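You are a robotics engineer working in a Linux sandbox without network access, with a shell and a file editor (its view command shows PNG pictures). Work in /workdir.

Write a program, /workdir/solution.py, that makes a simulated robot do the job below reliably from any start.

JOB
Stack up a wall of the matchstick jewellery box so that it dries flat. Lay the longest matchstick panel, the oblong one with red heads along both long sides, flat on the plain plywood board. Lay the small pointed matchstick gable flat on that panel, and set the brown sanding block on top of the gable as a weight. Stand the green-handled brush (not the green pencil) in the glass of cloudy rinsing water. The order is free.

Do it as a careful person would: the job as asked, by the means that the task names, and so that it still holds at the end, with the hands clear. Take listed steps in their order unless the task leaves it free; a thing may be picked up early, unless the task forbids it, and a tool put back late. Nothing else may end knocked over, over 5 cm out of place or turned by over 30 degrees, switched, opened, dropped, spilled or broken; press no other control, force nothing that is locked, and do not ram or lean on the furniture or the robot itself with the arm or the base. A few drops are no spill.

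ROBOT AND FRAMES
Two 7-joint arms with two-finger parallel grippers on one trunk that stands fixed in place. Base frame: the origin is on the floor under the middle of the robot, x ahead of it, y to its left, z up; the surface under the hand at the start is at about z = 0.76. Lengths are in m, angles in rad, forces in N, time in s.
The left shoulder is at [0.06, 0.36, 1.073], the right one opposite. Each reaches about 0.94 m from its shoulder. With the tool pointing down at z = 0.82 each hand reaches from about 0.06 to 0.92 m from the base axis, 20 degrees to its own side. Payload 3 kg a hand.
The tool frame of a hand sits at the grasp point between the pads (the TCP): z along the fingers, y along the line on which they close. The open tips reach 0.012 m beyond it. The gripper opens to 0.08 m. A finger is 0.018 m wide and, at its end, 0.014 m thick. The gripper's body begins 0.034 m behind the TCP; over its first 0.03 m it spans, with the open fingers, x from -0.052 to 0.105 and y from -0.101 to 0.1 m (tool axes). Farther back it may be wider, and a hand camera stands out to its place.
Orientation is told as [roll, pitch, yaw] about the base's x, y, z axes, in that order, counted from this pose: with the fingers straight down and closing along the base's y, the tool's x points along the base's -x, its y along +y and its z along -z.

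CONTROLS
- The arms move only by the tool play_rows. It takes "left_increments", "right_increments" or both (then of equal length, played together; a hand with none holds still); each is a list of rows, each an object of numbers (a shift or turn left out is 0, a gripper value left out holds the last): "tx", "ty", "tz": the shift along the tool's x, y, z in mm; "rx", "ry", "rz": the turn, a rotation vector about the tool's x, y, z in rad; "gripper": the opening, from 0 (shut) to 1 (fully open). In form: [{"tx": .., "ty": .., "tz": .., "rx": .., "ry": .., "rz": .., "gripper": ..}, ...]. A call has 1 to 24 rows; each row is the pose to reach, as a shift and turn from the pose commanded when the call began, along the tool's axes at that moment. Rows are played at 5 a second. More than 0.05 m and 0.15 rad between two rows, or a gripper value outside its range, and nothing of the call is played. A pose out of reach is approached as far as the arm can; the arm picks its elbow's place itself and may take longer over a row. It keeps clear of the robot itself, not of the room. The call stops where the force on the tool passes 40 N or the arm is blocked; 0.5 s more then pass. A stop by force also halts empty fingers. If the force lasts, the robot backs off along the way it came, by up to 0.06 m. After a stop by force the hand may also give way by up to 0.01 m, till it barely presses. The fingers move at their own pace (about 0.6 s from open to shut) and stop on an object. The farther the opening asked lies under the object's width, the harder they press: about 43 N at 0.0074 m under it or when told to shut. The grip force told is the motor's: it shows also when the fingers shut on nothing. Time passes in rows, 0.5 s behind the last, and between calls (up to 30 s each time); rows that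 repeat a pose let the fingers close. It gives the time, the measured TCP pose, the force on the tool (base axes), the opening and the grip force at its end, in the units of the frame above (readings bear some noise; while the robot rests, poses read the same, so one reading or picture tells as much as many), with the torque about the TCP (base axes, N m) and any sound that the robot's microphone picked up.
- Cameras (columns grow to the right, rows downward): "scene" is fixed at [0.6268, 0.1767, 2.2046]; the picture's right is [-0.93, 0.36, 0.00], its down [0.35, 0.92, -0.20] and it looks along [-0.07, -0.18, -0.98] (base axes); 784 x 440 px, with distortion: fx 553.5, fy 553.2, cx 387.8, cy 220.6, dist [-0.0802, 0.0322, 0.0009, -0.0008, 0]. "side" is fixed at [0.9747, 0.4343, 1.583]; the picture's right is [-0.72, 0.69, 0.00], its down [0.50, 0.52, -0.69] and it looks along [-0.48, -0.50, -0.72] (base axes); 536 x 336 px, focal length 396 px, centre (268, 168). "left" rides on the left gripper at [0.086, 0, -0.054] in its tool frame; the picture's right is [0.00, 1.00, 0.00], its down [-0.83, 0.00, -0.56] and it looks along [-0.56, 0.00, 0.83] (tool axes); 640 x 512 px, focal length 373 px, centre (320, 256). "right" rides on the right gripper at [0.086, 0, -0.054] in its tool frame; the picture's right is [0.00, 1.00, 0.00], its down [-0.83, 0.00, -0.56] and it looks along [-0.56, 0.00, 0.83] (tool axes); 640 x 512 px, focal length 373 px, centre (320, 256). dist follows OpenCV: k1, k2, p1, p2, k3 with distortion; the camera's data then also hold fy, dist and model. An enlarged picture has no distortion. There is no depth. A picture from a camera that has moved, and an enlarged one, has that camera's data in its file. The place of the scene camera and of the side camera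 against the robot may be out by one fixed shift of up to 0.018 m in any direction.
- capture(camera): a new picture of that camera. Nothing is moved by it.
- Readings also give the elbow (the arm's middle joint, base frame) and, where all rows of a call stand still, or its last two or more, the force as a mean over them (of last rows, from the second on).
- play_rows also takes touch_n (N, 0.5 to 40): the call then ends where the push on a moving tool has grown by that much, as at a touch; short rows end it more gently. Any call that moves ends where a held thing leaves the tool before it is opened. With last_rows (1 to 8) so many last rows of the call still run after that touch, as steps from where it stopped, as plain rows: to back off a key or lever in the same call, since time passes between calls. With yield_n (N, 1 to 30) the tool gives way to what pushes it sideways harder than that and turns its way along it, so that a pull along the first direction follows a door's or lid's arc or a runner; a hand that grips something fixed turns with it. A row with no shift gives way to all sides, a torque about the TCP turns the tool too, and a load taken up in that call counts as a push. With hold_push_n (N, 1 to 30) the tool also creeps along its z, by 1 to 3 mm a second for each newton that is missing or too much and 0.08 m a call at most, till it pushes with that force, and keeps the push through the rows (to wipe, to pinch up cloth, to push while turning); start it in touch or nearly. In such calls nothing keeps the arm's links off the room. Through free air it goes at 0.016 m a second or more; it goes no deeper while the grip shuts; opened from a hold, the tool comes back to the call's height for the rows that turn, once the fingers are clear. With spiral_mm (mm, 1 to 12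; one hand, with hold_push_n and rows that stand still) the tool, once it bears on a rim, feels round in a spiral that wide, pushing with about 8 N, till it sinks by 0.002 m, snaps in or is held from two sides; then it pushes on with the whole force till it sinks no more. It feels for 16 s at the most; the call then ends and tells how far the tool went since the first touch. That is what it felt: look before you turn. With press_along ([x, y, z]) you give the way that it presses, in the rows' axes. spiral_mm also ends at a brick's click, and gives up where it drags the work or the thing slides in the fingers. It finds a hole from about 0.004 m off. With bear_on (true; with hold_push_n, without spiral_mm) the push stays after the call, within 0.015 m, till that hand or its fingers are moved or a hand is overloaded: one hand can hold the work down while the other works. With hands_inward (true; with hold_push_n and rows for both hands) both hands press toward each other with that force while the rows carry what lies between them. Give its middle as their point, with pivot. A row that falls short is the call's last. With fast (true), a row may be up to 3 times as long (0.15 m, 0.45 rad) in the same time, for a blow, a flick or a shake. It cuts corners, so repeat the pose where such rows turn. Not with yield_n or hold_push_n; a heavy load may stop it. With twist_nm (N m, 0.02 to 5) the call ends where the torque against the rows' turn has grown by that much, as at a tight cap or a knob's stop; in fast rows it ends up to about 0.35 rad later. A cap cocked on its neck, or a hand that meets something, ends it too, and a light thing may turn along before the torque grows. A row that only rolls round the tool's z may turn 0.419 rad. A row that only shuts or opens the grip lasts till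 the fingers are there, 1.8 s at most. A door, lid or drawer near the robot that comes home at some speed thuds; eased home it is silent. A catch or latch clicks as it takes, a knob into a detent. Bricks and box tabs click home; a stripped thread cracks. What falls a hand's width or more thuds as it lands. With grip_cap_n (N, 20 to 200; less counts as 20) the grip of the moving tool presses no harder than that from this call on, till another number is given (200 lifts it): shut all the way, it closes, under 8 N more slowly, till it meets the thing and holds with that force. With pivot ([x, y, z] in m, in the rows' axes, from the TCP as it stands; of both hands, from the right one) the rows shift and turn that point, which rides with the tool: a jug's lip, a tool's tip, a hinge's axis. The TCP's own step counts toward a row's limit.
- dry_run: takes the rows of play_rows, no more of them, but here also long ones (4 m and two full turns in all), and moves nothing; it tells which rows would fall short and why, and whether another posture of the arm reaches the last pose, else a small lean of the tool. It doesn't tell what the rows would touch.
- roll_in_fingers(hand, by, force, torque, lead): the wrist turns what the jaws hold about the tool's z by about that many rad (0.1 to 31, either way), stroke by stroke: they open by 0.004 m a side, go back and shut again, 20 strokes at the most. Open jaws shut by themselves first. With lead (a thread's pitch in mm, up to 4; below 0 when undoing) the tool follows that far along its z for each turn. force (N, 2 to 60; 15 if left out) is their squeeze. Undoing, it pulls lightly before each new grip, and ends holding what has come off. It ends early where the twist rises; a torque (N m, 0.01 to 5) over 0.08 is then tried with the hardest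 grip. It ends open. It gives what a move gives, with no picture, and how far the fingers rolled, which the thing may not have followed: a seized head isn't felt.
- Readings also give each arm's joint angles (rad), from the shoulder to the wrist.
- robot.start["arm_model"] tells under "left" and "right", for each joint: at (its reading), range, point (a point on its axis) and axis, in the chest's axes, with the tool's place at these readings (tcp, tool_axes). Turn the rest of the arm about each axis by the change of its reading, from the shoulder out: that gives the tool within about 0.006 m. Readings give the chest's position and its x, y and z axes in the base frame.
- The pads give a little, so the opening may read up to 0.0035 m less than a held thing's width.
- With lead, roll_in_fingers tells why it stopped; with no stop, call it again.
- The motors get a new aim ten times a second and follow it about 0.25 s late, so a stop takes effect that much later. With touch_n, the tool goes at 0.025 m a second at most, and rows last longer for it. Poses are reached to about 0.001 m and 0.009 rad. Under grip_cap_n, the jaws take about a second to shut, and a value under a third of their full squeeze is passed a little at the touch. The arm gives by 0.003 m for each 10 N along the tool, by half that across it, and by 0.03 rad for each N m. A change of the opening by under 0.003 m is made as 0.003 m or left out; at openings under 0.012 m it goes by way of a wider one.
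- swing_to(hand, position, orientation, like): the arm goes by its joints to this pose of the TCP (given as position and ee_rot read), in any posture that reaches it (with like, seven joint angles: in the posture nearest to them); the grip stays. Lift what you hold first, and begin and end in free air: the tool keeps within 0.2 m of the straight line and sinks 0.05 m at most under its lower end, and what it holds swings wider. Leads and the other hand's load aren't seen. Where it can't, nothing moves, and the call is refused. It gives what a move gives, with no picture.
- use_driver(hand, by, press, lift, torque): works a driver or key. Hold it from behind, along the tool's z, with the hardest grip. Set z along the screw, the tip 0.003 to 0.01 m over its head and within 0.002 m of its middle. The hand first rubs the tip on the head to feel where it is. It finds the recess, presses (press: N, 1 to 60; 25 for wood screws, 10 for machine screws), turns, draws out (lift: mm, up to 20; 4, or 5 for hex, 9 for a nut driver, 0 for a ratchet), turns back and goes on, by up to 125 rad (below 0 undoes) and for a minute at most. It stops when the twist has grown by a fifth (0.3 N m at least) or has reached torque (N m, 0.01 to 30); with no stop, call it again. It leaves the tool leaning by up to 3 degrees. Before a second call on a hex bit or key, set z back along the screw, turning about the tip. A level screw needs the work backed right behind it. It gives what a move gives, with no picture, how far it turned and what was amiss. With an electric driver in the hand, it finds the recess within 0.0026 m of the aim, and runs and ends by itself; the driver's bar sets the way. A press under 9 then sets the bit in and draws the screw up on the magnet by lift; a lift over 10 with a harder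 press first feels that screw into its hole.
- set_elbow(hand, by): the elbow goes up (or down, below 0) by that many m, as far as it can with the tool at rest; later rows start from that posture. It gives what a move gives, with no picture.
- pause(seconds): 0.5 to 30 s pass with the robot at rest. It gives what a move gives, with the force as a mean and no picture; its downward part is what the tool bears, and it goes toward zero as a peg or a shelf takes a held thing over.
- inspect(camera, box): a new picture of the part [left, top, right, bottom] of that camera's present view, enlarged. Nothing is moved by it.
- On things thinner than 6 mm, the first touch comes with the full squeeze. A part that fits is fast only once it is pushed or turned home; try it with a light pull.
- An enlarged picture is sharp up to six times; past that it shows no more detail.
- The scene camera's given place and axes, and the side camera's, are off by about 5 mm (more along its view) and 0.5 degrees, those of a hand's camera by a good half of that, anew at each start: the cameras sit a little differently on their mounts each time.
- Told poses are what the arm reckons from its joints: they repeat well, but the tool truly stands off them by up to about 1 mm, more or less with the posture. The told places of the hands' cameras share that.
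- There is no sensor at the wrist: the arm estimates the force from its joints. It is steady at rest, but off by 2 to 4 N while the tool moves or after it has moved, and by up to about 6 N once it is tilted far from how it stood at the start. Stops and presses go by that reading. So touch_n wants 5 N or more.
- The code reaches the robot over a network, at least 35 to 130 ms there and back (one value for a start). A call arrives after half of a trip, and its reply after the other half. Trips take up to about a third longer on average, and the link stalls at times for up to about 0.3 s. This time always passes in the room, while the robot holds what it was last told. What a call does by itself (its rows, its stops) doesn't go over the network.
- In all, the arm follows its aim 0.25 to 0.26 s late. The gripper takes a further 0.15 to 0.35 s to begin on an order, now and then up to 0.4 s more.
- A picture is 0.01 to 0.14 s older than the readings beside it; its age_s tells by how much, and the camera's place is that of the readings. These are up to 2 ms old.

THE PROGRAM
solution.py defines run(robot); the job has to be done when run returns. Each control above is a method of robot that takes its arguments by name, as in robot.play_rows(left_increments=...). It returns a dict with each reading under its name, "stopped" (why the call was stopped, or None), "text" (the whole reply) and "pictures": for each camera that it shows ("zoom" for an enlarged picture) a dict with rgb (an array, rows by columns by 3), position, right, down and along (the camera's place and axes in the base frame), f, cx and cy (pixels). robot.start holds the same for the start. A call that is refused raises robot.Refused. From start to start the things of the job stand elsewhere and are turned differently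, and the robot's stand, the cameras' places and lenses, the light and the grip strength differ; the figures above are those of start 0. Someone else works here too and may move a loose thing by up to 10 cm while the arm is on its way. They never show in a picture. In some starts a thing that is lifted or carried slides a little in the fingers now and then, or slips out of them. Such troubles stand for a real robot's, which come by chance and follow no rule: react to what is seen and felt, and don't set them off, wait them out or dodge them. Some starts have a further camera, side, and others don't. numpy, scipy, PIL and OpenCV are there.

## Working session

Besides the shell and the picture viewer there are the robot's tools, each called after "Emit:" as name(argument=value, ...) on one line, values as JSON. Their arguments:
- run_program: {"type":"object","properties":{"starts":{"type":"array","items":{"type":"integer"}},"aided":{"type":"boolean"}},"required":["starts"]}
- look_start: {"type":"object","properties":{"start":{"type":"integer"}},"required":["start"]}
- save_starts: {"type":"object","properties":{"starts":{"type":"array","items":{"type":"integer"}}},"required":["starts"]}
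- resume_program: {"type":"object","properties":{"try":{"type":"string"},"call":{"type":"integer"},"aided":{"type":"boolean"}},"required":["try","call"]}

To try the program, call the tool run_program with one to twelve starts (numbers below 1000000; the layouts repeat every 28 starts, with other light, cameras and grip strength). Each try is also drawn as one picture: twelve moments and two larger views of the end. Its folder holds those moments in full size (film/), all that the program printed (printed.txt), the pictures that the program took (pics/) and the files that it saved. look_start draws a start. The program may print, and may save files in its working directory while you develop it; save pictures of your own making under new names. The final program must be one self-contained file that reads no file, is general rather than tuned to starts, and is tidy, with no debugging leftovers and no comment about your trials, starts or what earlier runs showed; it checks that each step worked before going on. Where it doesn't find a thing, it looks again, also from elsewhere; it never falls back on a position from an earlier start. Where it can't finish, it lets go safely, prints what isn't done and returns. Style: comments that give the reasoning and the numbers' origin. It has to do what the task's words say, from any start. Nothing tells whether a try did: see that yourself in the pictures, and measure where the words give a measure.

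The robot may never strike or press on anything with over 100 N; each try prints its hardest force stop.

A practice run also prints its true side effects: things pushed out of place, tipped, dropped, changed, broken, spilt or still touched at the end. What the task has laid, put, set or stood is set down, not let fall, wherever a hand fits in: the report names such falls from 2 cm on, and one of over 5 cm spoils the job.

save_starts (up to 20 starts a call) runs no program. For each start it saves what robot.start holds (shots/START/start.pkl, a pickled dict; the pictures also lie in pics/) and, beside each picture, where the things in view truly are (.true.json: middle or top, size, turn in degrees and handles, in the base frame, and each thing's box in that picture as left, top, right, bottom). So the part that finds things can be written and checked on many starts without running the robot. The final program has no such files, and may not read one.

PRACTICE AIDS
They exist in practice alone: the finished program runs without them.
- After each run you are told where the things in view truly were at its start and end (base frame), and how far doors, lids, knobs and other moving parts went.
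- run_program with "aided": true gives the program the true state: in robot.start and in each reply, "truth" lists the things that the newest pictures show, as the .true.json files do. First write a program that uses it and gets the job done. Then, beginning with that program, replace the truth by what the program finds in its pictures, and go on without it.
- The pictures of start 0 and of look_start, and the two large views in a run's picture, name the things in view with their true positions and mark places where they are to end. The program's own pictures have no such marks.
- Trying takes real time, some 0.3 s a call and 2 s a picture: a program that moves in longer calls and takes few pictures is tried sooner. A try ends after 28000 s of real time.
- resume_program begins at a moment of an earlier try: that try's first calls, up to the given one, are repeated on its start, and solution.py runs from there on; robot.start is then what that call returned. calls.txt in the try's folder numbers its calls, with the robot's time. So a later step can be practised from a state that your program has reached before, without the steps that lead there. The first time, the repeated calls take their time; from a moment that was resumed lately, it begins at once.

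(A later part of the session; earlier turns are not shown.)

View /workdir/dev/s.png

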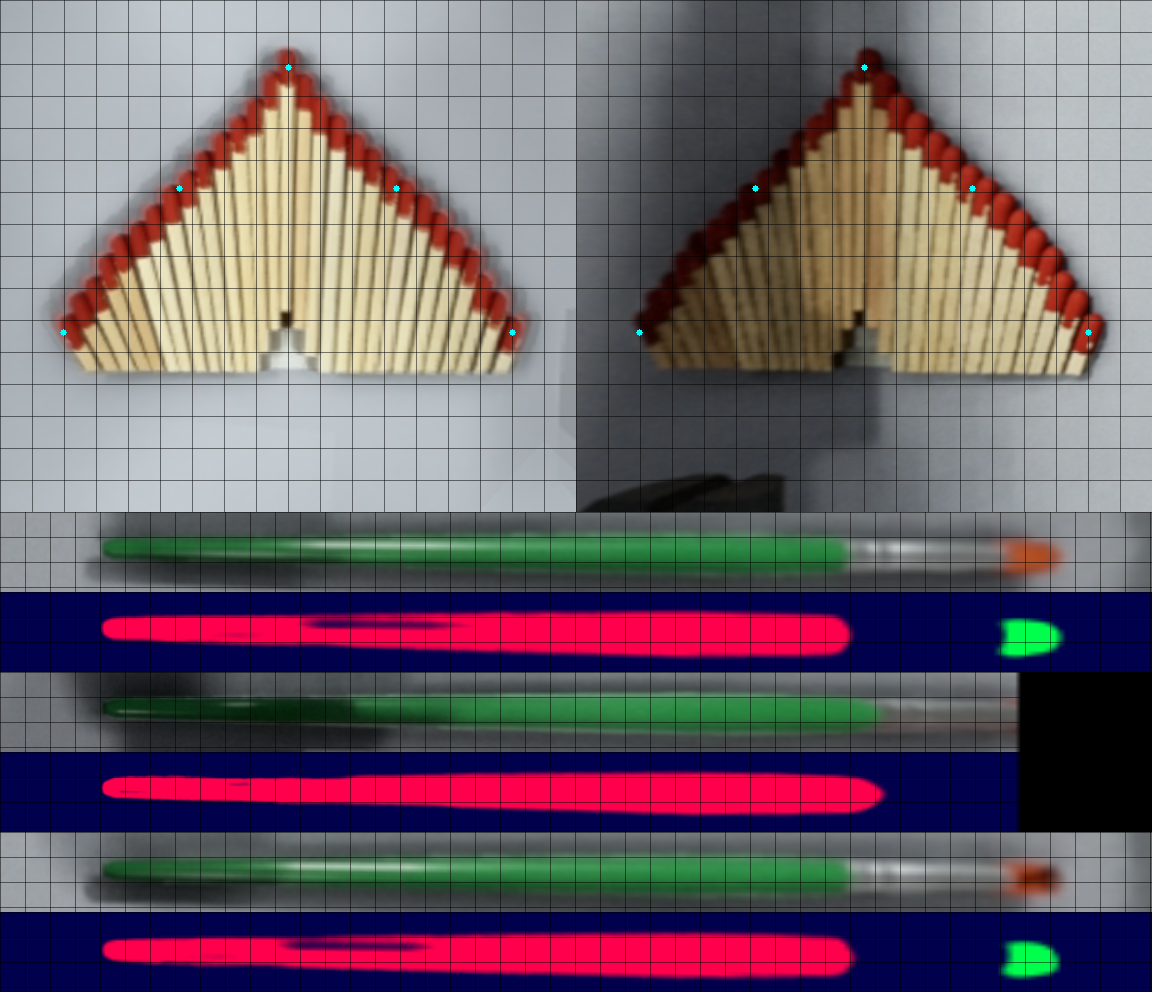

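```bash
cd /workdir/dev && wc -l p*.py debug.py R.py && cat p1_see.py p2_things.py
```

```text
  219 p1_see.py
  170 p2_things.py
  109 p3_room.py
  120 p4_arm.py
  431 p5_job.py
   70 debug.py
   28 R.py
 1147 total
"""Stack panel, gable and sanding block on the plywood board, and stand the brush in the glass.

The two hand cameras survey the bench, and a model of each thing is fitted to the pictures. Each
move is planned from those fits, checked by sight and touch, and done over if it went wrong.
"""
import collections
import copy
import itertools

import cv2
import numpy as np
from scipy.spatial.transform import Rotation

# ----------------------------------------------------------------------------------------------
# Geometry. Poses are 4 x 4 matrices in the base frame. A thing's origin is the middle of its
# underside, with x along its length. A hand's origin is the TCP, with the base's axes when roll,
# pitch and yaw read zero: z runs up to the wrist, the jaws close along y, the camera is at -x.
# ----------------------------------------------------------------------------------------------
TABLE = 0.76   # given
TIPS = 0.0125  # fingertips beyond the TCP (given as 0.012; they touch the bench at 0.0125)
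OPEN = 0.08    # full opening (given)
TOOL_AXES = np.diag([-1.0, 1.0, -1.0, 1.0])  # the robot's tool axes in the hand's (given)
inv, norm = np.linalg.inv, np.linalg.norm


def frames(numbers):
    """Pose (or stack of poses) from x, y, z, roll, pitch, yaw."""
    numbers = np.asarray(numbers, float)
    pose = np.zeros(numbers.shape[:-1] + (4, 4))
    pose[..., :3, :3] = Rotation.from_euler("xyz", numbers[..., 3:]).as_matrix()
    pose[..., :3, 3] = numbers[..., :3]
    pose[..., 3, 3] = 1
    return pose


def frame(x=0, y=0, z=0, roll=0, pitch=0, yaw=0):
    return frames((x, y, z, roll, pitch, yaw))


def numbers_of(pose):
    return np.r_[pose[:3, 3], Rotation.from_matrix(pose[:3, :3]).as_euler("xyz")]


def raised(pose, by):
    return frame(z=by) @ pose


def apply(pose, points):
    """Points carried by a pose, or by each of a stack of poses."""
    shift = pose[:3, 3] if pose.ndim == 2 else pose[:, None, :3, 3]
    return np.asarray(points, float) @ np.swapaxes(pose[..., :3, :3], -1, -2) + shift


def wrap(angle, period=2 * np.pi):
    return (angle + period / 2) % period - period / 2


def ramp(x, zero, one):
    return np.clip((x - zero) / (one - zero), 0, 1)


def grid(xs, ys, zs):
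    """All combinations of these coordinates; of a box's three ranges, its corners."""
    return np.array(list(itertools.product(*map(np.atleast_1d, (xs, ys, zs)))), float)


def ring(radius, z, n):
    angle = np.arange(n) * 2 * np.pi / n
    return np.c_[radius * np.cos(angle), radius * np.sin(angle), np.full(n, z)]


def at(points, z):
    return np.c_[points, np.broadcast_to(z, len(points))]


def bench(step):
    """The bench top within and just beyond the arms' reach, as an image of points."""
    xs, ys = np.arange(0.27, 1.1, step), np.arange(-0.8, 0.8, step)
    return np.dstack(np.broadcast_arrays(xs[:, None], ys, TABLE))


def hand_boxes(opening):
    """The hand as boxes of x, y, z ranges (from its given size and from pictures), fingertips first."""
    y = opening / 2
    return np.array([
        [(-0.009, 0.009), (y, y + 0.014), (-TIPS, 0.006)],
        [(-0.009, 0.009), (-y - 0.014, -y), (-TIPS, 0.006)],
        [(-0.011, 0.011), (y + 0.004, y + 0.027), (0.006, 0.034)],
        [(-0.011, 0.011), (-y - 0.027, -y - 0.004), (0.006, 0.034)],
        [(-0.02, 0.02), (-0.101, 0.101), (0.034, 0.11)],    # body
        [(-0.108, -0.03), (-0.013, 0.013), (0.046, 0.09)],  # camera on its strut
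        [(0.02, 0.052), (-0.016, 0.016), (0.041, 0.08)],    # plate opposite the camera
        [(-0.045, 0.045), (-0.045, 0.045), (0.11, 0.25)],   # wrist
    ])


# ----------------------------------------------------------------------------------------------
# Pictures
# ----------------------------------------------------------------------------------------------
def chroma(rgb):
    """log(R/G) and log(G/B): both hardly change with brightness or shadow."""
    log = np.log(rgb.astype(np.float32) + 8)
    return log[..., 0] - log[..., 1], log[..., 1] - log[..., 2]


class Lens:
    """What is peculiar to one hand camera: its colour cast and how it really sits on its mount.

    The jaws clear the panel by under 3 mm a side, and the told mount is off by as much. The black
    pads of the open fingers are in every picture, so their place in it gives the true mount.
    """
    # The pads as a camera sees them that sits exactly as told (the mean of many mountings):
    BULGE_DEPTH = 0.1058    # depth of their innermost bulges, which are OPEN apart
    EDGE = (0.0286, 0.097)  # their front edges: down, depth
    EDGE_SPAN = 345         # pixels between the middles of those two edges

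    def __init__(self, pictures):
        self.shift, self.roll = np.zeros(3), 0.0
        above_fingers = np.concatenate([p["rgb"][:340] for p in pictures])
        (a, b), light = chroma(above_fingers), above_fingers.mean(2)
        grey = (abs(a) < 0.25) & (abs(b) < 0.2) & (light > 70) & (light < 235)  # mostly the bench
        self.cast = (np.median(a[grey]), np.median(b[grey])) if grey.any() else (0.0, 0.0)

        # Only the pads stay dark when each pixel takes its brightest value of all pictures.
        brightest = np.max([p["rgb"].max(2) for p in pictures], 0)
        pads = [self.pad(brightest, left, side) for left, side in ((70, 1), (410, -1))]
        if None in pads:
            return
        (u0, v0), (u1, v1) = pads
        f, cx, cy = (pictures[0][k] for k in ("f", "cx", "cy"))
        roll = (v1 - v0) / self.EDGE_SPAN
        middle = (u0 + u1) / 2 - cx + roll * ((v0 + v1) / 2 + 35 - cy)  # bulges: 35 px lower
        depth = OPEN * f / (u1 - u0)
        along = self.BULGE_DEPTH - depth
        down = self.EDGE[0] - ((v0 + v1) / 2 - cy) / f * (self.EDGE[1] - along)
        shift = np.array([-middle / f * depth, down, along])
        if norm(shift) < 0.012 and abs(roll) < 0.02:  # four times the given error: more is a misreading
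            self.shift, self.roll = shift, roll

    @staticmethod
    def pad(image, left, side):
        """Column of a pad's inner bulge and row of its front edge, to a quarter of a pixel."""
        part = cv2.resize(image[315:445, left:left + 160], None, fx=4, fy=4)
        dark = (part < 0.55 * np.median(part[:60])).astype(np.uint8)
        dark = cv2.morphologyEx(dark, cv2.MORPH_OPEN, np.ones((9, 9), np.uint8))
        count, labels, stats, _ = cv2.connectedComponentsWithStats(dark)
        if count < 2:
            return None
        blob = labels == 1 + np.argmax(stats[1:, cv2.CC_STAT_AREA])
        top = np.median(np.sort(blob.argmax(0)[blob.any(0)])[:120])
        rows = blob[int(top) + 90:int(top) + 190]
        rows = rows[rows.any(1)]
        if len(rows) < 40:
            return None
        inner = rows.shape[1] - rows[:, ::-1].argmax(1) if side > 0 else rows.argmax(1)
        return left + side * np.median(np.sort(side * inner)[-40:]) / 4, 315 + top / 4


class View:
    """One picture of a hand camera, with maps (0 to 1) of the colours that the job's things have."""

    def __init__(self, picture, hand, opening, lens):
        axes = np.stack([picture[k] for k in ("right", "down", "along")], 1)
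        self.eye = picture["position"] + axes @ lens.shift
        self.axes = axes @ frame(yaw=-lens.roll)[:3, :3]
        self.f, self.centre = picture["f"], np.array([picture["cx"], picture["cy"]]) - 0.5

        # (a, b) against the bench, as measured: wood (0.15, 0.33), cork (0.27, 0.50), match heads
        # (1.2, 0.2), bristles (0.8, 0.6), green paint (-0.8, 0.55), cloudy water (0.04, 0.09).
        # Grain, the local spread of log brightness: plywood under 0.03, cork 0.04 to 0.2.
        rgb = cv2.GaussianBlur(picture["rgb"].astype(np.float32), (0, 0), 0.7)
        a, b = (c - cast for c, cast in zip(chroma(rgb), lens.cast))
        grey = rgb.mean(2)
        log = np.log(grey + 8)
        grain = np.sqrt(abs(cv2.blur((log - cv2.blur(log, (7, 7))) ** 2, (7, 7))))
        closed = cv2.morphologyEx(grey, cv2.MORPH_CLOSE, np.ones((9, 9), np.uint8))
        tint = cv2.blur(a + b, (5, 5))
        warm = ramp(a + b, 0.1, 0.32) * ramp(a, -0.12, -0.02)
        self.maps = {
            "warm": warm,
            "plain": warm * ramp(grain, 0.06, 0.03),
            "cork": ramp(a + b + 3 * np.minimum(grain, 0.07), 0.62, 0.8) * ramp(a - b, 0.2, 0),
            "red": ramp(a - b, 0, 0.3) * ramp(a, 0.2, 0.35),
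            "orange": ramp(a, 0.2, 0.45),
            "green": ramp(-a, 0.1, 0.4) * ramp(b, 0.03, 0.15),
            "cream": ramp(tint, 0.03, 0.08) * ramp(tint, 0.3, 0.22),
            "line": ramp(1 - grey / (closed + 1), 0.03, 0.15),  # thin and dark
        }
        # All that is neither bare bench nor a soft shadow on it:
        self.busy = (abs(a) > 0.15) | (abs(b) > 0.2) | (grain > 0.07) | (grey < 0.3 * np.median(grey))

        self.clear = np.ones(grey.shape, np.float32)  # 0 where the picture tells nothing
        for side in (-1, 1):  # the fingers: a pad, and a link that slants out to the body
            y = side * (opening / 2 + np.array([0, 0.016, 0.012, 0.03]))
            self.hide(apply(hand, np.r_[grid((-0.01, 0.01), y[:2], (-TIPS, 0.006)),
                                        grid((-0.012, 0.012), y[2:], 0.034)]))

    def project(self, points):
        p = (points - self.eye) @ self.axes
        return (p[..., :2] / np.maximum(p[..., 2:], 1e-3) * self.f + self.centre).astype(np.float32)

    def hide(self, points):
        hull = cv2.convexHull(np.clip(self.project(points), -20000, 20000).astype(np.int32))
        cv2.fillConvexPoly(self.clear, hull, 0)
        cv2.polylines(self.clear, [hull], True, 0, 5)

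    def without(self, solids):
        """This view with the outlines of these solids (sets of points) taken out."""
        view = copy.copy(self)
        view.clear = self.clear.copy()
        for points in solids:
            view.hide(points)
        return view


def read(image, pixels):
    return cv2.remap(image, pixels, None, cv2.INTER_LINEAR)


# ----------------------------------------------------------------------------------------------
# The things. Their sizes are measured in close pictures and by the opening of the jaws.
# ----------------------------------------------------------------------------------------------
def oblong(length, width):
    return np.array([(-1, -1), (1, -1), (1, 1), (-1, 1)]) * (length / 2, width / 2)


STACK = ("board", "panel", "gable", "block")  # from the bottom up
THINGS = STACK + ("glass", "brush")
OUTLINE = {
    "board": oblong(0.150, 0.080),
    "panel": oblong(0.148, 0.0755),
    # About its centre of area, with the apex along y: a straight foot and two bowed slopes.
    "gable": np.array([(-0.035, -0.018), (0.035, -0.018), (0.0365, -0.01), (0.019, 0.0123),
                       (0, 0.0325), (-0.019, 0.0123), (-0.0365, -0.01)]),
    "block": oblong(0.110, 0.062),
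    "glass": ring(0.0365, 0, 16)[:, :2],
    "brush": oblong(0.190, 0.007),  # bristles at +x
}
HEIGHT = dict(board=0.004, panel=0.005, gable=0.003, block=0.030, glass=0.085, brush=0.007)
HEADS = np.array([(0.035, -0.012), (0.017, 0.0105), (0, 0.0295), (-0.017, 0.0105), (-0.035, -0.012)])
RIM, WATER, BOTTOM = 0.0345, 0.056, 0.009  # glass: radius of its rim, heights of water and floor
TIP, AXIS = 0.095, 0.003                   # brush: half its length, height of its axis
# The colour at each thing's middle, that point's height, and how far round it the colour reaches:
CORE = dict(board=("plain", 0.004, 0.022), panel=("warm", 0.005, 0.024), gable=("warm", 0.003, 0.008),
            block=("cork", 0.03, 0.016), glass=("cream", WATER, 0.012), brush=("green", AXIS, 0))


def solid(name):
    return np.r_[at(OUTLINE[name], 0), at(OUTLINE[name], HEIGHT[name])]


def apart(name, pose, other):
    """How far a thing's corners are from where they would be in another pose."""
    return norm(apply(pose, solid(name)) - apply(other, solid(name)), axis=1).max()


def rolled(brush, angle):
    """The brush is round: rolled about its axis, the flat model of it serves for a view from the side."""
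    return brush @ frame(z=AXIS, roll=angle) @ frame(z=-AXIS)


def along(path, n):
    """n points on each leg of a path, short of its corners, and the normals to its right."""
    legs = np.diff(path, axis=0)
    points = path[:-1, None] + legs[:, None] * np.linspace(0.1, 0.9, n)[:, None]
    normals = legs[:, ::-1] * (1, -1) / norm(legs, axis=1)[:, None]
    return points.reshape(-1, 2), np.repeat(normals, n, 0)


def silhouette(name, sides, margin, n, eye):
    """Points just in and just off a box: at the foot of a side that faces the eye, else at its top."""
    points, normals = (p.reshape(4, n, 2)[list(sides)].reshape(-1, 2)
                       for p in along(OUTLINE[name][[0, 1, 2, 3, 0]], n))
    facing = 0.5 if eye is None else ((eye[:2] - points) * normals).sum(1) > 0
    z = HEIGHT[name] * np.interp(facing, (0, 1), (0.9, 0.15))  # the edges are rounded
    return at(points - margin * normals, z), at(points + margin * normals, z)


def cues(name, margin, n, eye, on_bench):
    """What tells a thing from all others: (colour, points that have it, points that do not).

    The points lie `margin` to both sides of its edges, about n to an edge. An edge of wood only
    shows against the bench, so it is no cue for a thing that is stacked or carried.
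    """
    top, both = HEIGHT[name], np.array([-1, 1])
    if name in ("board", "block"):
        edge, face = ("warm", "plain") if name == "board" else ("cork", "cork")
        if eye is None:  # its sides show in the picture, by how much is not known yet
            margin += top / 7
        x, y = OUTLINE[name][2] - 0.01
        return [(edge, *silhouette(name, (0, 2), margin, n, eye)),
                (edge, *silhouette(name, (1, 3), margin, n, eye)),
                (face, grid(np.linspace(-x, x, n), (-y, 0, y), top), None)]
    if name == "panel":  # the two square panels side by side look alike, but for their gap
        x, bands, z = np.linspace(-0.066, 0.066, 2 * n), 0.0355 * both, top - 0.001
        return [("red", grid(x, bands, z), grid(x[::2], np.r_[bands - 0.002 - margin, bands + 0.002 + margin], z)),
                ("red", grid((0.0735 - margin) * both, bands, z), grid((0.0735 + margin) * both, bands, z)),
                ("warm", grid(np.linspace(-0.012, 0.012, n), 0.026 * both, top), None),
                ("warm", *silhouette(name, (1, 3), margin, n, eye))][:4 if on_bench else 3]
    if name == "gable":
        line, normals = along(HEADS, n // 2 + 1)
        aside, foot = (0.002 + margin) * normals, np.linspace(-0.024, 0.024, n)
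        return [("red", at(line, top), at(np.r_[line + aside, line - aside], top)),
                ("red", at(line, top), np.r_[grid(foot, -0.015, top), grid(0.038 * both, -0.018 - margin, top)]),
                ("warm", grid(foot, -0.018 + margin, top), grid(foot, -0.018 - margin, top))][:3 if on_bench else 2]
    if name == "brush":  # unlike the pencil: a long bare ferrule, and nothing beyond the green butt
        x = np.linspace(-0.088, 0.046, 2 * n)
        aside = np.interp(x, (-TIP, 0.03), (0.002, 0.0037)) + margin
        ends = np.array([-TIP, 0.051])
        bare = np.r_[np.linspace(0.058, 0.076, n), np.linspace(-0.107, -0.098, n)]
        return [("green", grid(x, 0, AXIS), at(np.r_[np.c_[x, aside], np.c_[x, -aside]], AXIS)),
                ("green", grid(ends - 2 * margin * both, 0, AXIS), grid(ends + 2 * margin * both, 0, AXIS)),
                ("orange", grid((0.086, 0.09), 0, AXIS), grid(bare, 0, AXIS))]
    return [("line", ring(RIM, top - 0.001, 4 * n), ring(RIM + 0.001 + margin, top - 0.001, 4 * n)),
            ("cream", np.r_[ring(0.025, WATER, 2 * n), ring(0.012, WATER, n)], ring(0.07, WATER, 2 * n))]


def agreement(name, poses, view, margin, n=8, alike=True):
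    """For each pose and cue: how well the view bears it out (1 fully, 0 not), and the share seen.

    Poses that are `alike` lie near the first one, and its hidden points count for none of them;
    else a fit would be drawn to where more of the thing can be seen.
    """
    eye = apply(inv(poses[0]), view.eye) if alike else None

    def mean(colour, points):
        if points is None:
            return np.zeros(len(poses)), np.ones(len(poses))
        pixels = view.project(apply(poses, points))
        clear = read(view.clear, pixels[:1] if alike else pixels) + np.zeros((len(poses), 1))
        return (read(view.maps[colour], pixels) * clear).sum(1) / (clear.sum(1) + 1e-3), clear.mean(1)

    fit, seen = [], []
    for colour, inside, outside in cues(name, margin, n, eye, poses[0, 2, 3] < TABLE + 0.002):
        (has, seen_inside), (has_not, seen_outside) = mean(colour, inside), mean(colour, outside)
        seen.append(np.minimum(seen_inside, seen_outside))
        fit.append((has - has_not) * (seen[-1] > 0.02))
    return np.transpose(fit), np.transpose(seen)


FLAT, PINCHED = (0, 1, 5), (0, 1, 2, 4, 5)  # which of its six numbers change: lying, in the jaws


def refine(name, pose, view, free=FLAT):
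    """Climb to the best fit near a pose, in steps from 4 mm down to 0.25 mm."""
    moves = np.zeros((3 ** len(free), 6))
    moves[:, free] = list(itertools.product((0, -1, 1), repeat=len(free)))
    moves[:, 3:] /= abs(OUTLINE[name]).max()  # so a turn moves its far end as far as a shift does
    step = 0.004
    for _ in range(40):
        poses = pose @ frames(moves * step)
        score = sum(agreement(name, poses, view, margin)[0].sum(1) for margin in (0.0006 + step / 2, 0.0012 + step))
        best = np.argmax(score - 0.003 * np.count_nonzero(moves, axis=1))  # in a tie, stay
        pose = poses[best]
        if best == 0:
            step /= 2
        if step < 0.0002:
            break
    fit, seen = agreement(name, pose[None], view, 0.004)
    return pose, fit[0], seen[0]


def guesses(name, view):
    """The three likeliest poses, in one view, of a thing that lies on the bench."""
    colour, level, radius = CORE[name]
    step = 0.002 if name in ("glass", "brush") else 0.003  # under the width of their thinnest cue
    spots = bench(step)
    pixels = view.project(spots + (0, 0, level))
    coloured, hidden = read(view.maps[colour], pixels) > 0.5, read(view.clear, pixels) < 0.5
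    size = 2 * round(radius / step) + 1
    spots = spots[coloured & ~hidden & (cv2.blur((coloured | hidden) * 1.0, (size, size)) > 0.85)]
    if not len(spots):
        return []
    spots = spots[::len(spots) // 8000 + 1]
    turn, count = dict(glass=(0, 1), gable=(2 * np.pi, 36), brush=(2 * np.pi, 180)).get(name, (np.pi, 36))
    best, poses = np.zeros(len(spots)), np.zeros((len(spots), 4, 4))
    for yaw in np.arange(count) * turn / count:
        turned = np.repeat(frame(yaw=yaw)[None], len(spots), 0)
        turned[:, :3, 3] = spots
        fit, seen = agreement(name, turned, view, 0.004, n=4, alike=False)
        score = (fit * np.sqrt(seen)).sum(1)
        poses[score > best], best = turned[score > best], np.maximum(best, score)
    found = []
    while len(found) < 3 and best.max() > 1:
        found.append(poses[np.argmax(best)])
        best[norm(spots - found[-1][:3, 3], axis=1) < 0.03] = 0
    return found
```

```bash
cd /workdir/dev && cat p3_room.py p4_arm.py
```

```text
# ----------------------------------------------------------------------------------------------
# Room to move in. Obstacles are clouds of points; the hand and its load are boxes.
# ----------------------------------------------------------------------------------------------
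def clutter(views, known):
    """Points that fill everything on the bench but the `known` solids.

    A point is free if any view sees bare bench through it. Whatever no view frees counts as
    solid, so things tend to come out higher than they are.
    """
    maps = []
    for view in views:
        view = view.without(known)
        busy = (view.busy * view.clear).astype(np.uint8)
        for outline in cv2.findContours(busy, cv2.RETR_EXTERNAL, cv2.CHAIN_APPROX_SIMPLE)[0]:
            cv2.drawContours(busy, [outline], 0, 1, -1)  # white things only show by their outline
        busy = cv2.erode(busy, np.ones((3, 3), np.uint8))  # grain shows some pixels beyond an edge
        maps.append((view, np.dstack([busy, 1 - busy]) * view.clear[..., None]))
    cells, standing, points = bench(0.003), 1, []
    for level in (0.003, 0.008, *np.arange(0.016, 0.2, 0.01)):
        seen = np.max([read(both, view.project(cells + (0, 0, level))) for view, both in maps], 0)
        standing = (standing * (seen[..., 0] > 0.5) * (seen[..., 1] < 0.5)).astype(np.uint8)
        standing &= cv2.dilate(cv2.erode(standing, np.ones((2, 2), np.uint8)), np.ones((3, 3), np.uint8))  # no mere lines
        points.append(cells[standing > 0] + (0, 0, level))
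    return np.concatenate(points)


def shell(name):
    """Points on a thing's sides and top; the glass is open."""
    outline = OUTLINE[name]
    edge = np.r_[outline, along(np.r_[outline, outline[:1]], 96 // len(outline))[0]]
    levels = np.linspace(0, HEIGHT[name], round(HEIGHT[name] / 0.006) + 2)[1:]
    top = [] if name == "glass" else [at(edge * share, HEIGHT[name]) for share in (0.25, 0.5, 0.75)]
    return np.concatenate([at(edge, z) for z in levels] + top)


def gaps(points, pose, boxes):
    """For each box, the distance to the nearest point; negative if that lies inside it."""
    points = points[(abs(points - pose[:3, 3]) < 0.2).all(1)]
    local = (points - pose[:3, 3]) @ pose[:3, :3]
    out = np.maximum(boxes[:, None, :, 0] - local, local - boxes[:, None, :, 1])
    return (norm(np.maximum(out, 0), axis=2) + np.minimum(out.max(2), 0)).min(1, initial=1)


def crowding(points, hand, opening):
    """A cost that grows as the hand comes within 8 mm (fingers) or 22 mm (the rest) of anything."""
    boxes = hand_boxes(opening)
    gap = gaps(points, hand, boxes)
    over_bench = min(apply(hand, grid(*box))[:, 2].min() for box in boxes[4:]) - TABLE
    short = np.maximum(0, 1 - np.r_[gap[:4] / 0.008, gap[4:] / 0.022, over_bench / 0.022])
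    return 3 * (short[:4].max() ** 2) + 6 * (short[4:] ** 2).sum()


# ----------------------------------------------------------------------------------------------
# Ways to hold the things and to put them down, each with a cost: 0 is the plainest way.
# ----------------------------------------------------------------------------------------------
# Every thing is pinched along its own y: width there, opening to come down with, squeeze in N.
# The glued matches get the lightest squeeze there is.
Pinch = collections.namedtuple("Pinch", "width opening force")
PINCH = dict(panel=Pinch(0.0747, OPEN, 20), gable=Pinch(0.0505, 0.066, 20),
             block=Pinch(0.062, OPEN, 30), brush=Pinch(0.005, 0.02, 40))


def grips(name):
    """Poses of the hand in the thing's frame. Thin things are taken with the tips on the bench."""
    shifts = dict(panel=np.arange(-5, 6), gable=[0], block=np.arange(-2, 3), brush=np.arange(-7, -3))[name]
    tilts = dict(block=(0, 0.15, -0.15, 0.3), brush=(0, -0.15, 0.15, 0.3, 0.45)).get(name, (0, 0.08, -0.08, 0.16, -0.16))
    for facing, shift, tilt in itertools.product((1, -1), np.multiply(shifts, 0.01), tilts):
        y = OUTLINE[name][:, 1]
        z = 0.02 if name == "block" else TIPS * np.cos(tilt) + 0.009 * abs(np.sin(tilt))
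        # Held 20 mm off its middle, the panel leaves the camera a view of the board. The brush is
        # held so far up that the hand stays over the glass.
        best = dict(panel=-0.02 * facing, brush=-0.055).get(name, 0)
        cost = 25 * abs(shift - best) + (3 if name in ("block", "brush") else 7) * abs(tilt)
        yield cost, frame(shift, (y.min() + y.max()) / 2, z, 0, tilt, 0 if facing > 0 else np.pi)


LEAN = np.radians(28)  # the glass's bore stops the brush at 36 degrees; this leaves 7 mm to the rim


def in_glass(glass, heading, height=BOTTOM + 0.004, lean=LEAN):
    """The brush with its tip at this height. As it comes down, the tip nears the far wall."""
    out = np.interp(height, (BOTTOM, HEIGHT["glass"]), (0.039 * np.tan(lean), 0))
    tip = frame(*glass[:3, 3], yaw=heading) @ frame(out, 0, height, pitch=np.pi / 2 - lean)
    return tip @ frame(-TIP, 0, -AXIS)


def goals(name, things):
    """Poses in which the job wants a thing."""
    if name == "brush":  # leaning along x, the other hand can watch it from the side
        return [(1.5 * abs(np.sin(heading)), in_glass(things["glass"], heading))
                for heading in np.arange(24) * np.pi / 12 if abs(np.sin(heading)) < 0.9]
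    under = STACK[STACK.index(name) - 1]
    top = things[under] @ frame(z=HEIGHT[under])
    if name == "panel":
        return [(0, top @ frame(yaw=yaw)) for yaw in (0, np.pi)]
    # The gable is best in line with the panel, and 4 mm off its middle: then it is clear of the
    # heads. The block goes over the gable's centre of area, where it is steadiest.
    return [(0 if step % 6 == 0 else 0.7, top @ frame(yaw=step * np.pi / 6) @ frame(y=-0.004 * (name == "gable")))
            for step in range(12)]


def free_spots(points):
    """Poses on bare bench, midway between the arms, for a thing that has to be set aside."""
    spots = grid(np.arange(0.44, 0.7, 0.03), np.arange(-0.24, 0.25, 0.03), TABLE)
    room = np.array([norm(points[:, :2] - spot[:2], axis=1).min() for spot in spots])
    costs = 40 * np.maximum(0, 0.11 - room) + 4 * norm(spots[:, :2] - (0.55, 0), axis=1)
    return [(costs[k], frame(*spots[k], yaw=yaw)) for k in np.argsort(costs)[:2] for yaw in np.arange(6) * np.pi / 3]


# ----------------------------------------------------------------------------------------------
# One arm
# ----------------------------------------------------------------------------------------------
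class Trouble(Exception):
    """A step did not turn out as it should."""


class Arm:
    HIGH = 0.98  # an empty hand travels at this height, over the standing brush (0.94)

    def __init__(self, robot, name, side):
        self.robot, self.name, self.side = robot, name, side
        self.shoulder = np.array([0.06, 0.36 * side, 1.073])  # given
        self.rest = frame(0.45, 0.56 * side, 1.15, pitch=0.45)
        self.lens = None
        self.update(robot.start)

    def update(self, reply):
        self.pose = frames([*reply[self.name + "_position"], *reply[self.name + "_ee_rot"]])
        self.opening = reply[self.name + "_opening"]

    def numbers(self, pose):
        """A pose's six numbers, with the yaw counted so that the wrist never turns through its stop."""
        numbers = numbers_of(pose)
        middle = np.arctan2(*(numbers[1::-1] - self.shoulder[1::-1])) - self.side * np.pi / 4
        numbers[5] = middle + wrap(numbers[5] - middle)
        return numbers

    def strain(self, pose):
        """A cost for nearing the ends of the arm's reach; infinite beyond them.

        From robot.start["arm_model"]: the wrist lies 0.206 m up the tool and 0.088 m towards the
        shoulder, at most 0.72 m from it; it rolls 2.86 rad either way from 45 degrees inward.
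        """
        x, y, z = (apply(pose, (0, 0, 0.206)) - self.shoulder) @ pose[:3, :3]
        stretch = np.hypot(np.hypot(x, y) - 0.088, z)
        roll = abs(wrap(np.arctan2(-y, x) + self.side * np.pi / 4))
        if stretch > 0.72 or roll > 2.8:
            return np.inf
        return 3 * ramp(stretch, 0.68, 0.72) ** 2 + 2 * ramp(stretch, 0.32, 0.22) + 2 * ramp(roll, 2.2, 2.8) + 0.1 * roll

    def path(self, poses, step, turn):
        """Poses along straight legs through the given ones, at most a step and a turn apart."""
        legs = []
        for start, end in itertools.pairwise(map(self.numbers, poses)):
            n = int(max(norm(end[:3] - start[:3]) / step, norm(end[3:] - start[3:]) / turn)) + 1
            legs.append(np.linspace(start, end, n + 1)[1:])
        return frames(np.concatenate(legs))

    def rows(self, poses, opening=None):
        rows = []
        for pose in poses:
            change = TOOL_AXES @ inv(self.pose) @ pose @ TOOL_AXES
            values = np.r_[change[:3, 3] * 1000, Rotation.from_matrix(change[:3, :3]).as_rotvec()]
            rows.append(dict(zip(("tx", "ty", "tz", "rx", "ry", "rz"), values.tolist())))
            if opening is not None:
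                rows[-1]["gripper"] = min(1.0, float(opening / OPEN))
        return {self.name + "_increments": rows}

    def reaches(self, poses):
        try:
            reply = self.robot.dry_run(**self.rows(self.path([self.pose, *poses], 0.4, 1.0)))
        except self.robot.Refused:
            return False
        return "fall short" not in reply["text"]

    def play(self, poses, opening=None, **options):
        """Play these poses as rows. Gives the reason why the call stopped early, if it did."""
        try:
            reply = self.robot.play_rows(**self.rows(poses, opening), **options)
        except self.robot.Refused as refusal:
            raise Trouble(f"the {self.name} arm refuses a move: {refusal}")
        self.update(reply)
        return reply["stopped"]

    def move(self, goal, opening=None, pace=1.0, **options):
        """Go straight to a pose, starting and ending gently."""
        start, end = self.numbers(self.pose), self.numbers(goal)
        # Easing peaks at 1.5 times the mean speed; a row may take 0.05 m and 0.15 rad.
        count = 1.5 * max(norm(end[:3] - start[:3]) / 0.044, abs(end[3:] - start[3:]).sum() / 0.13) / pace + 1
        calls = int(count / 22) + 1
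        t = np.linspace(0, 1, int(count / calls) + 2)[1:]
        for call in range(calls):
            shares = (call + np.r_[t * t * (3 - 2 * t), 1]) / calls
            stopped = self.play(frames(start + shares[:, None] * (end - start)), opening, **options)
            if stopped:
                raise Trouble(f"the {self.name} arm was stopped: {stopped}")
        if norm(self.pose[:3, 3] - goal[:3, 3]) > 0.008 or norm(self.pose[:3, :3] - goal[:3, :3]) > 0.08:
            raise Trouble(f"the {self.name} arm does not get where it should")

    def over(self, pose):
        return raised(pose, max(0, self.HIGH - pose[2, 3]))

    def travel(self, goal, opening=None):
        """Take the empty hand up, across and down."""
        if self.pose[2, 3] < self.HIGH - 0.01:
            self.move(self.over(self.pose))
        if goal[2, 3] < self.HIGH:
            self.move(self.over(goal), opening)
        self.move(goal, opening)

    def park(self):
        if norm(self.pose - self.rest) > 0.03:
            self.travel(self.rest, OPEN)

    def feel_down(self, depth):
        """Sink by up to this much, in 2 mm rows, until something is touched. Tells whether it was."""
        poses = self.path([self.pose, raised(self.pose, -depth)], 0.002, 1)
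        return any(self.play(poses[k:k + 24], touch_n=5) for k in range(0, len(poses), 24))

    def jaws(self, opening, **options):
        self.play([self.pose] * 7, opening, **options)  # a capped grip takes about a second

    def picture(self):
        return self.robot.capture(camera=self.name)["pictures"][self.name], self.pose, self.opening

    def view(self):
        return View(*self.picture(), self.lens)
```

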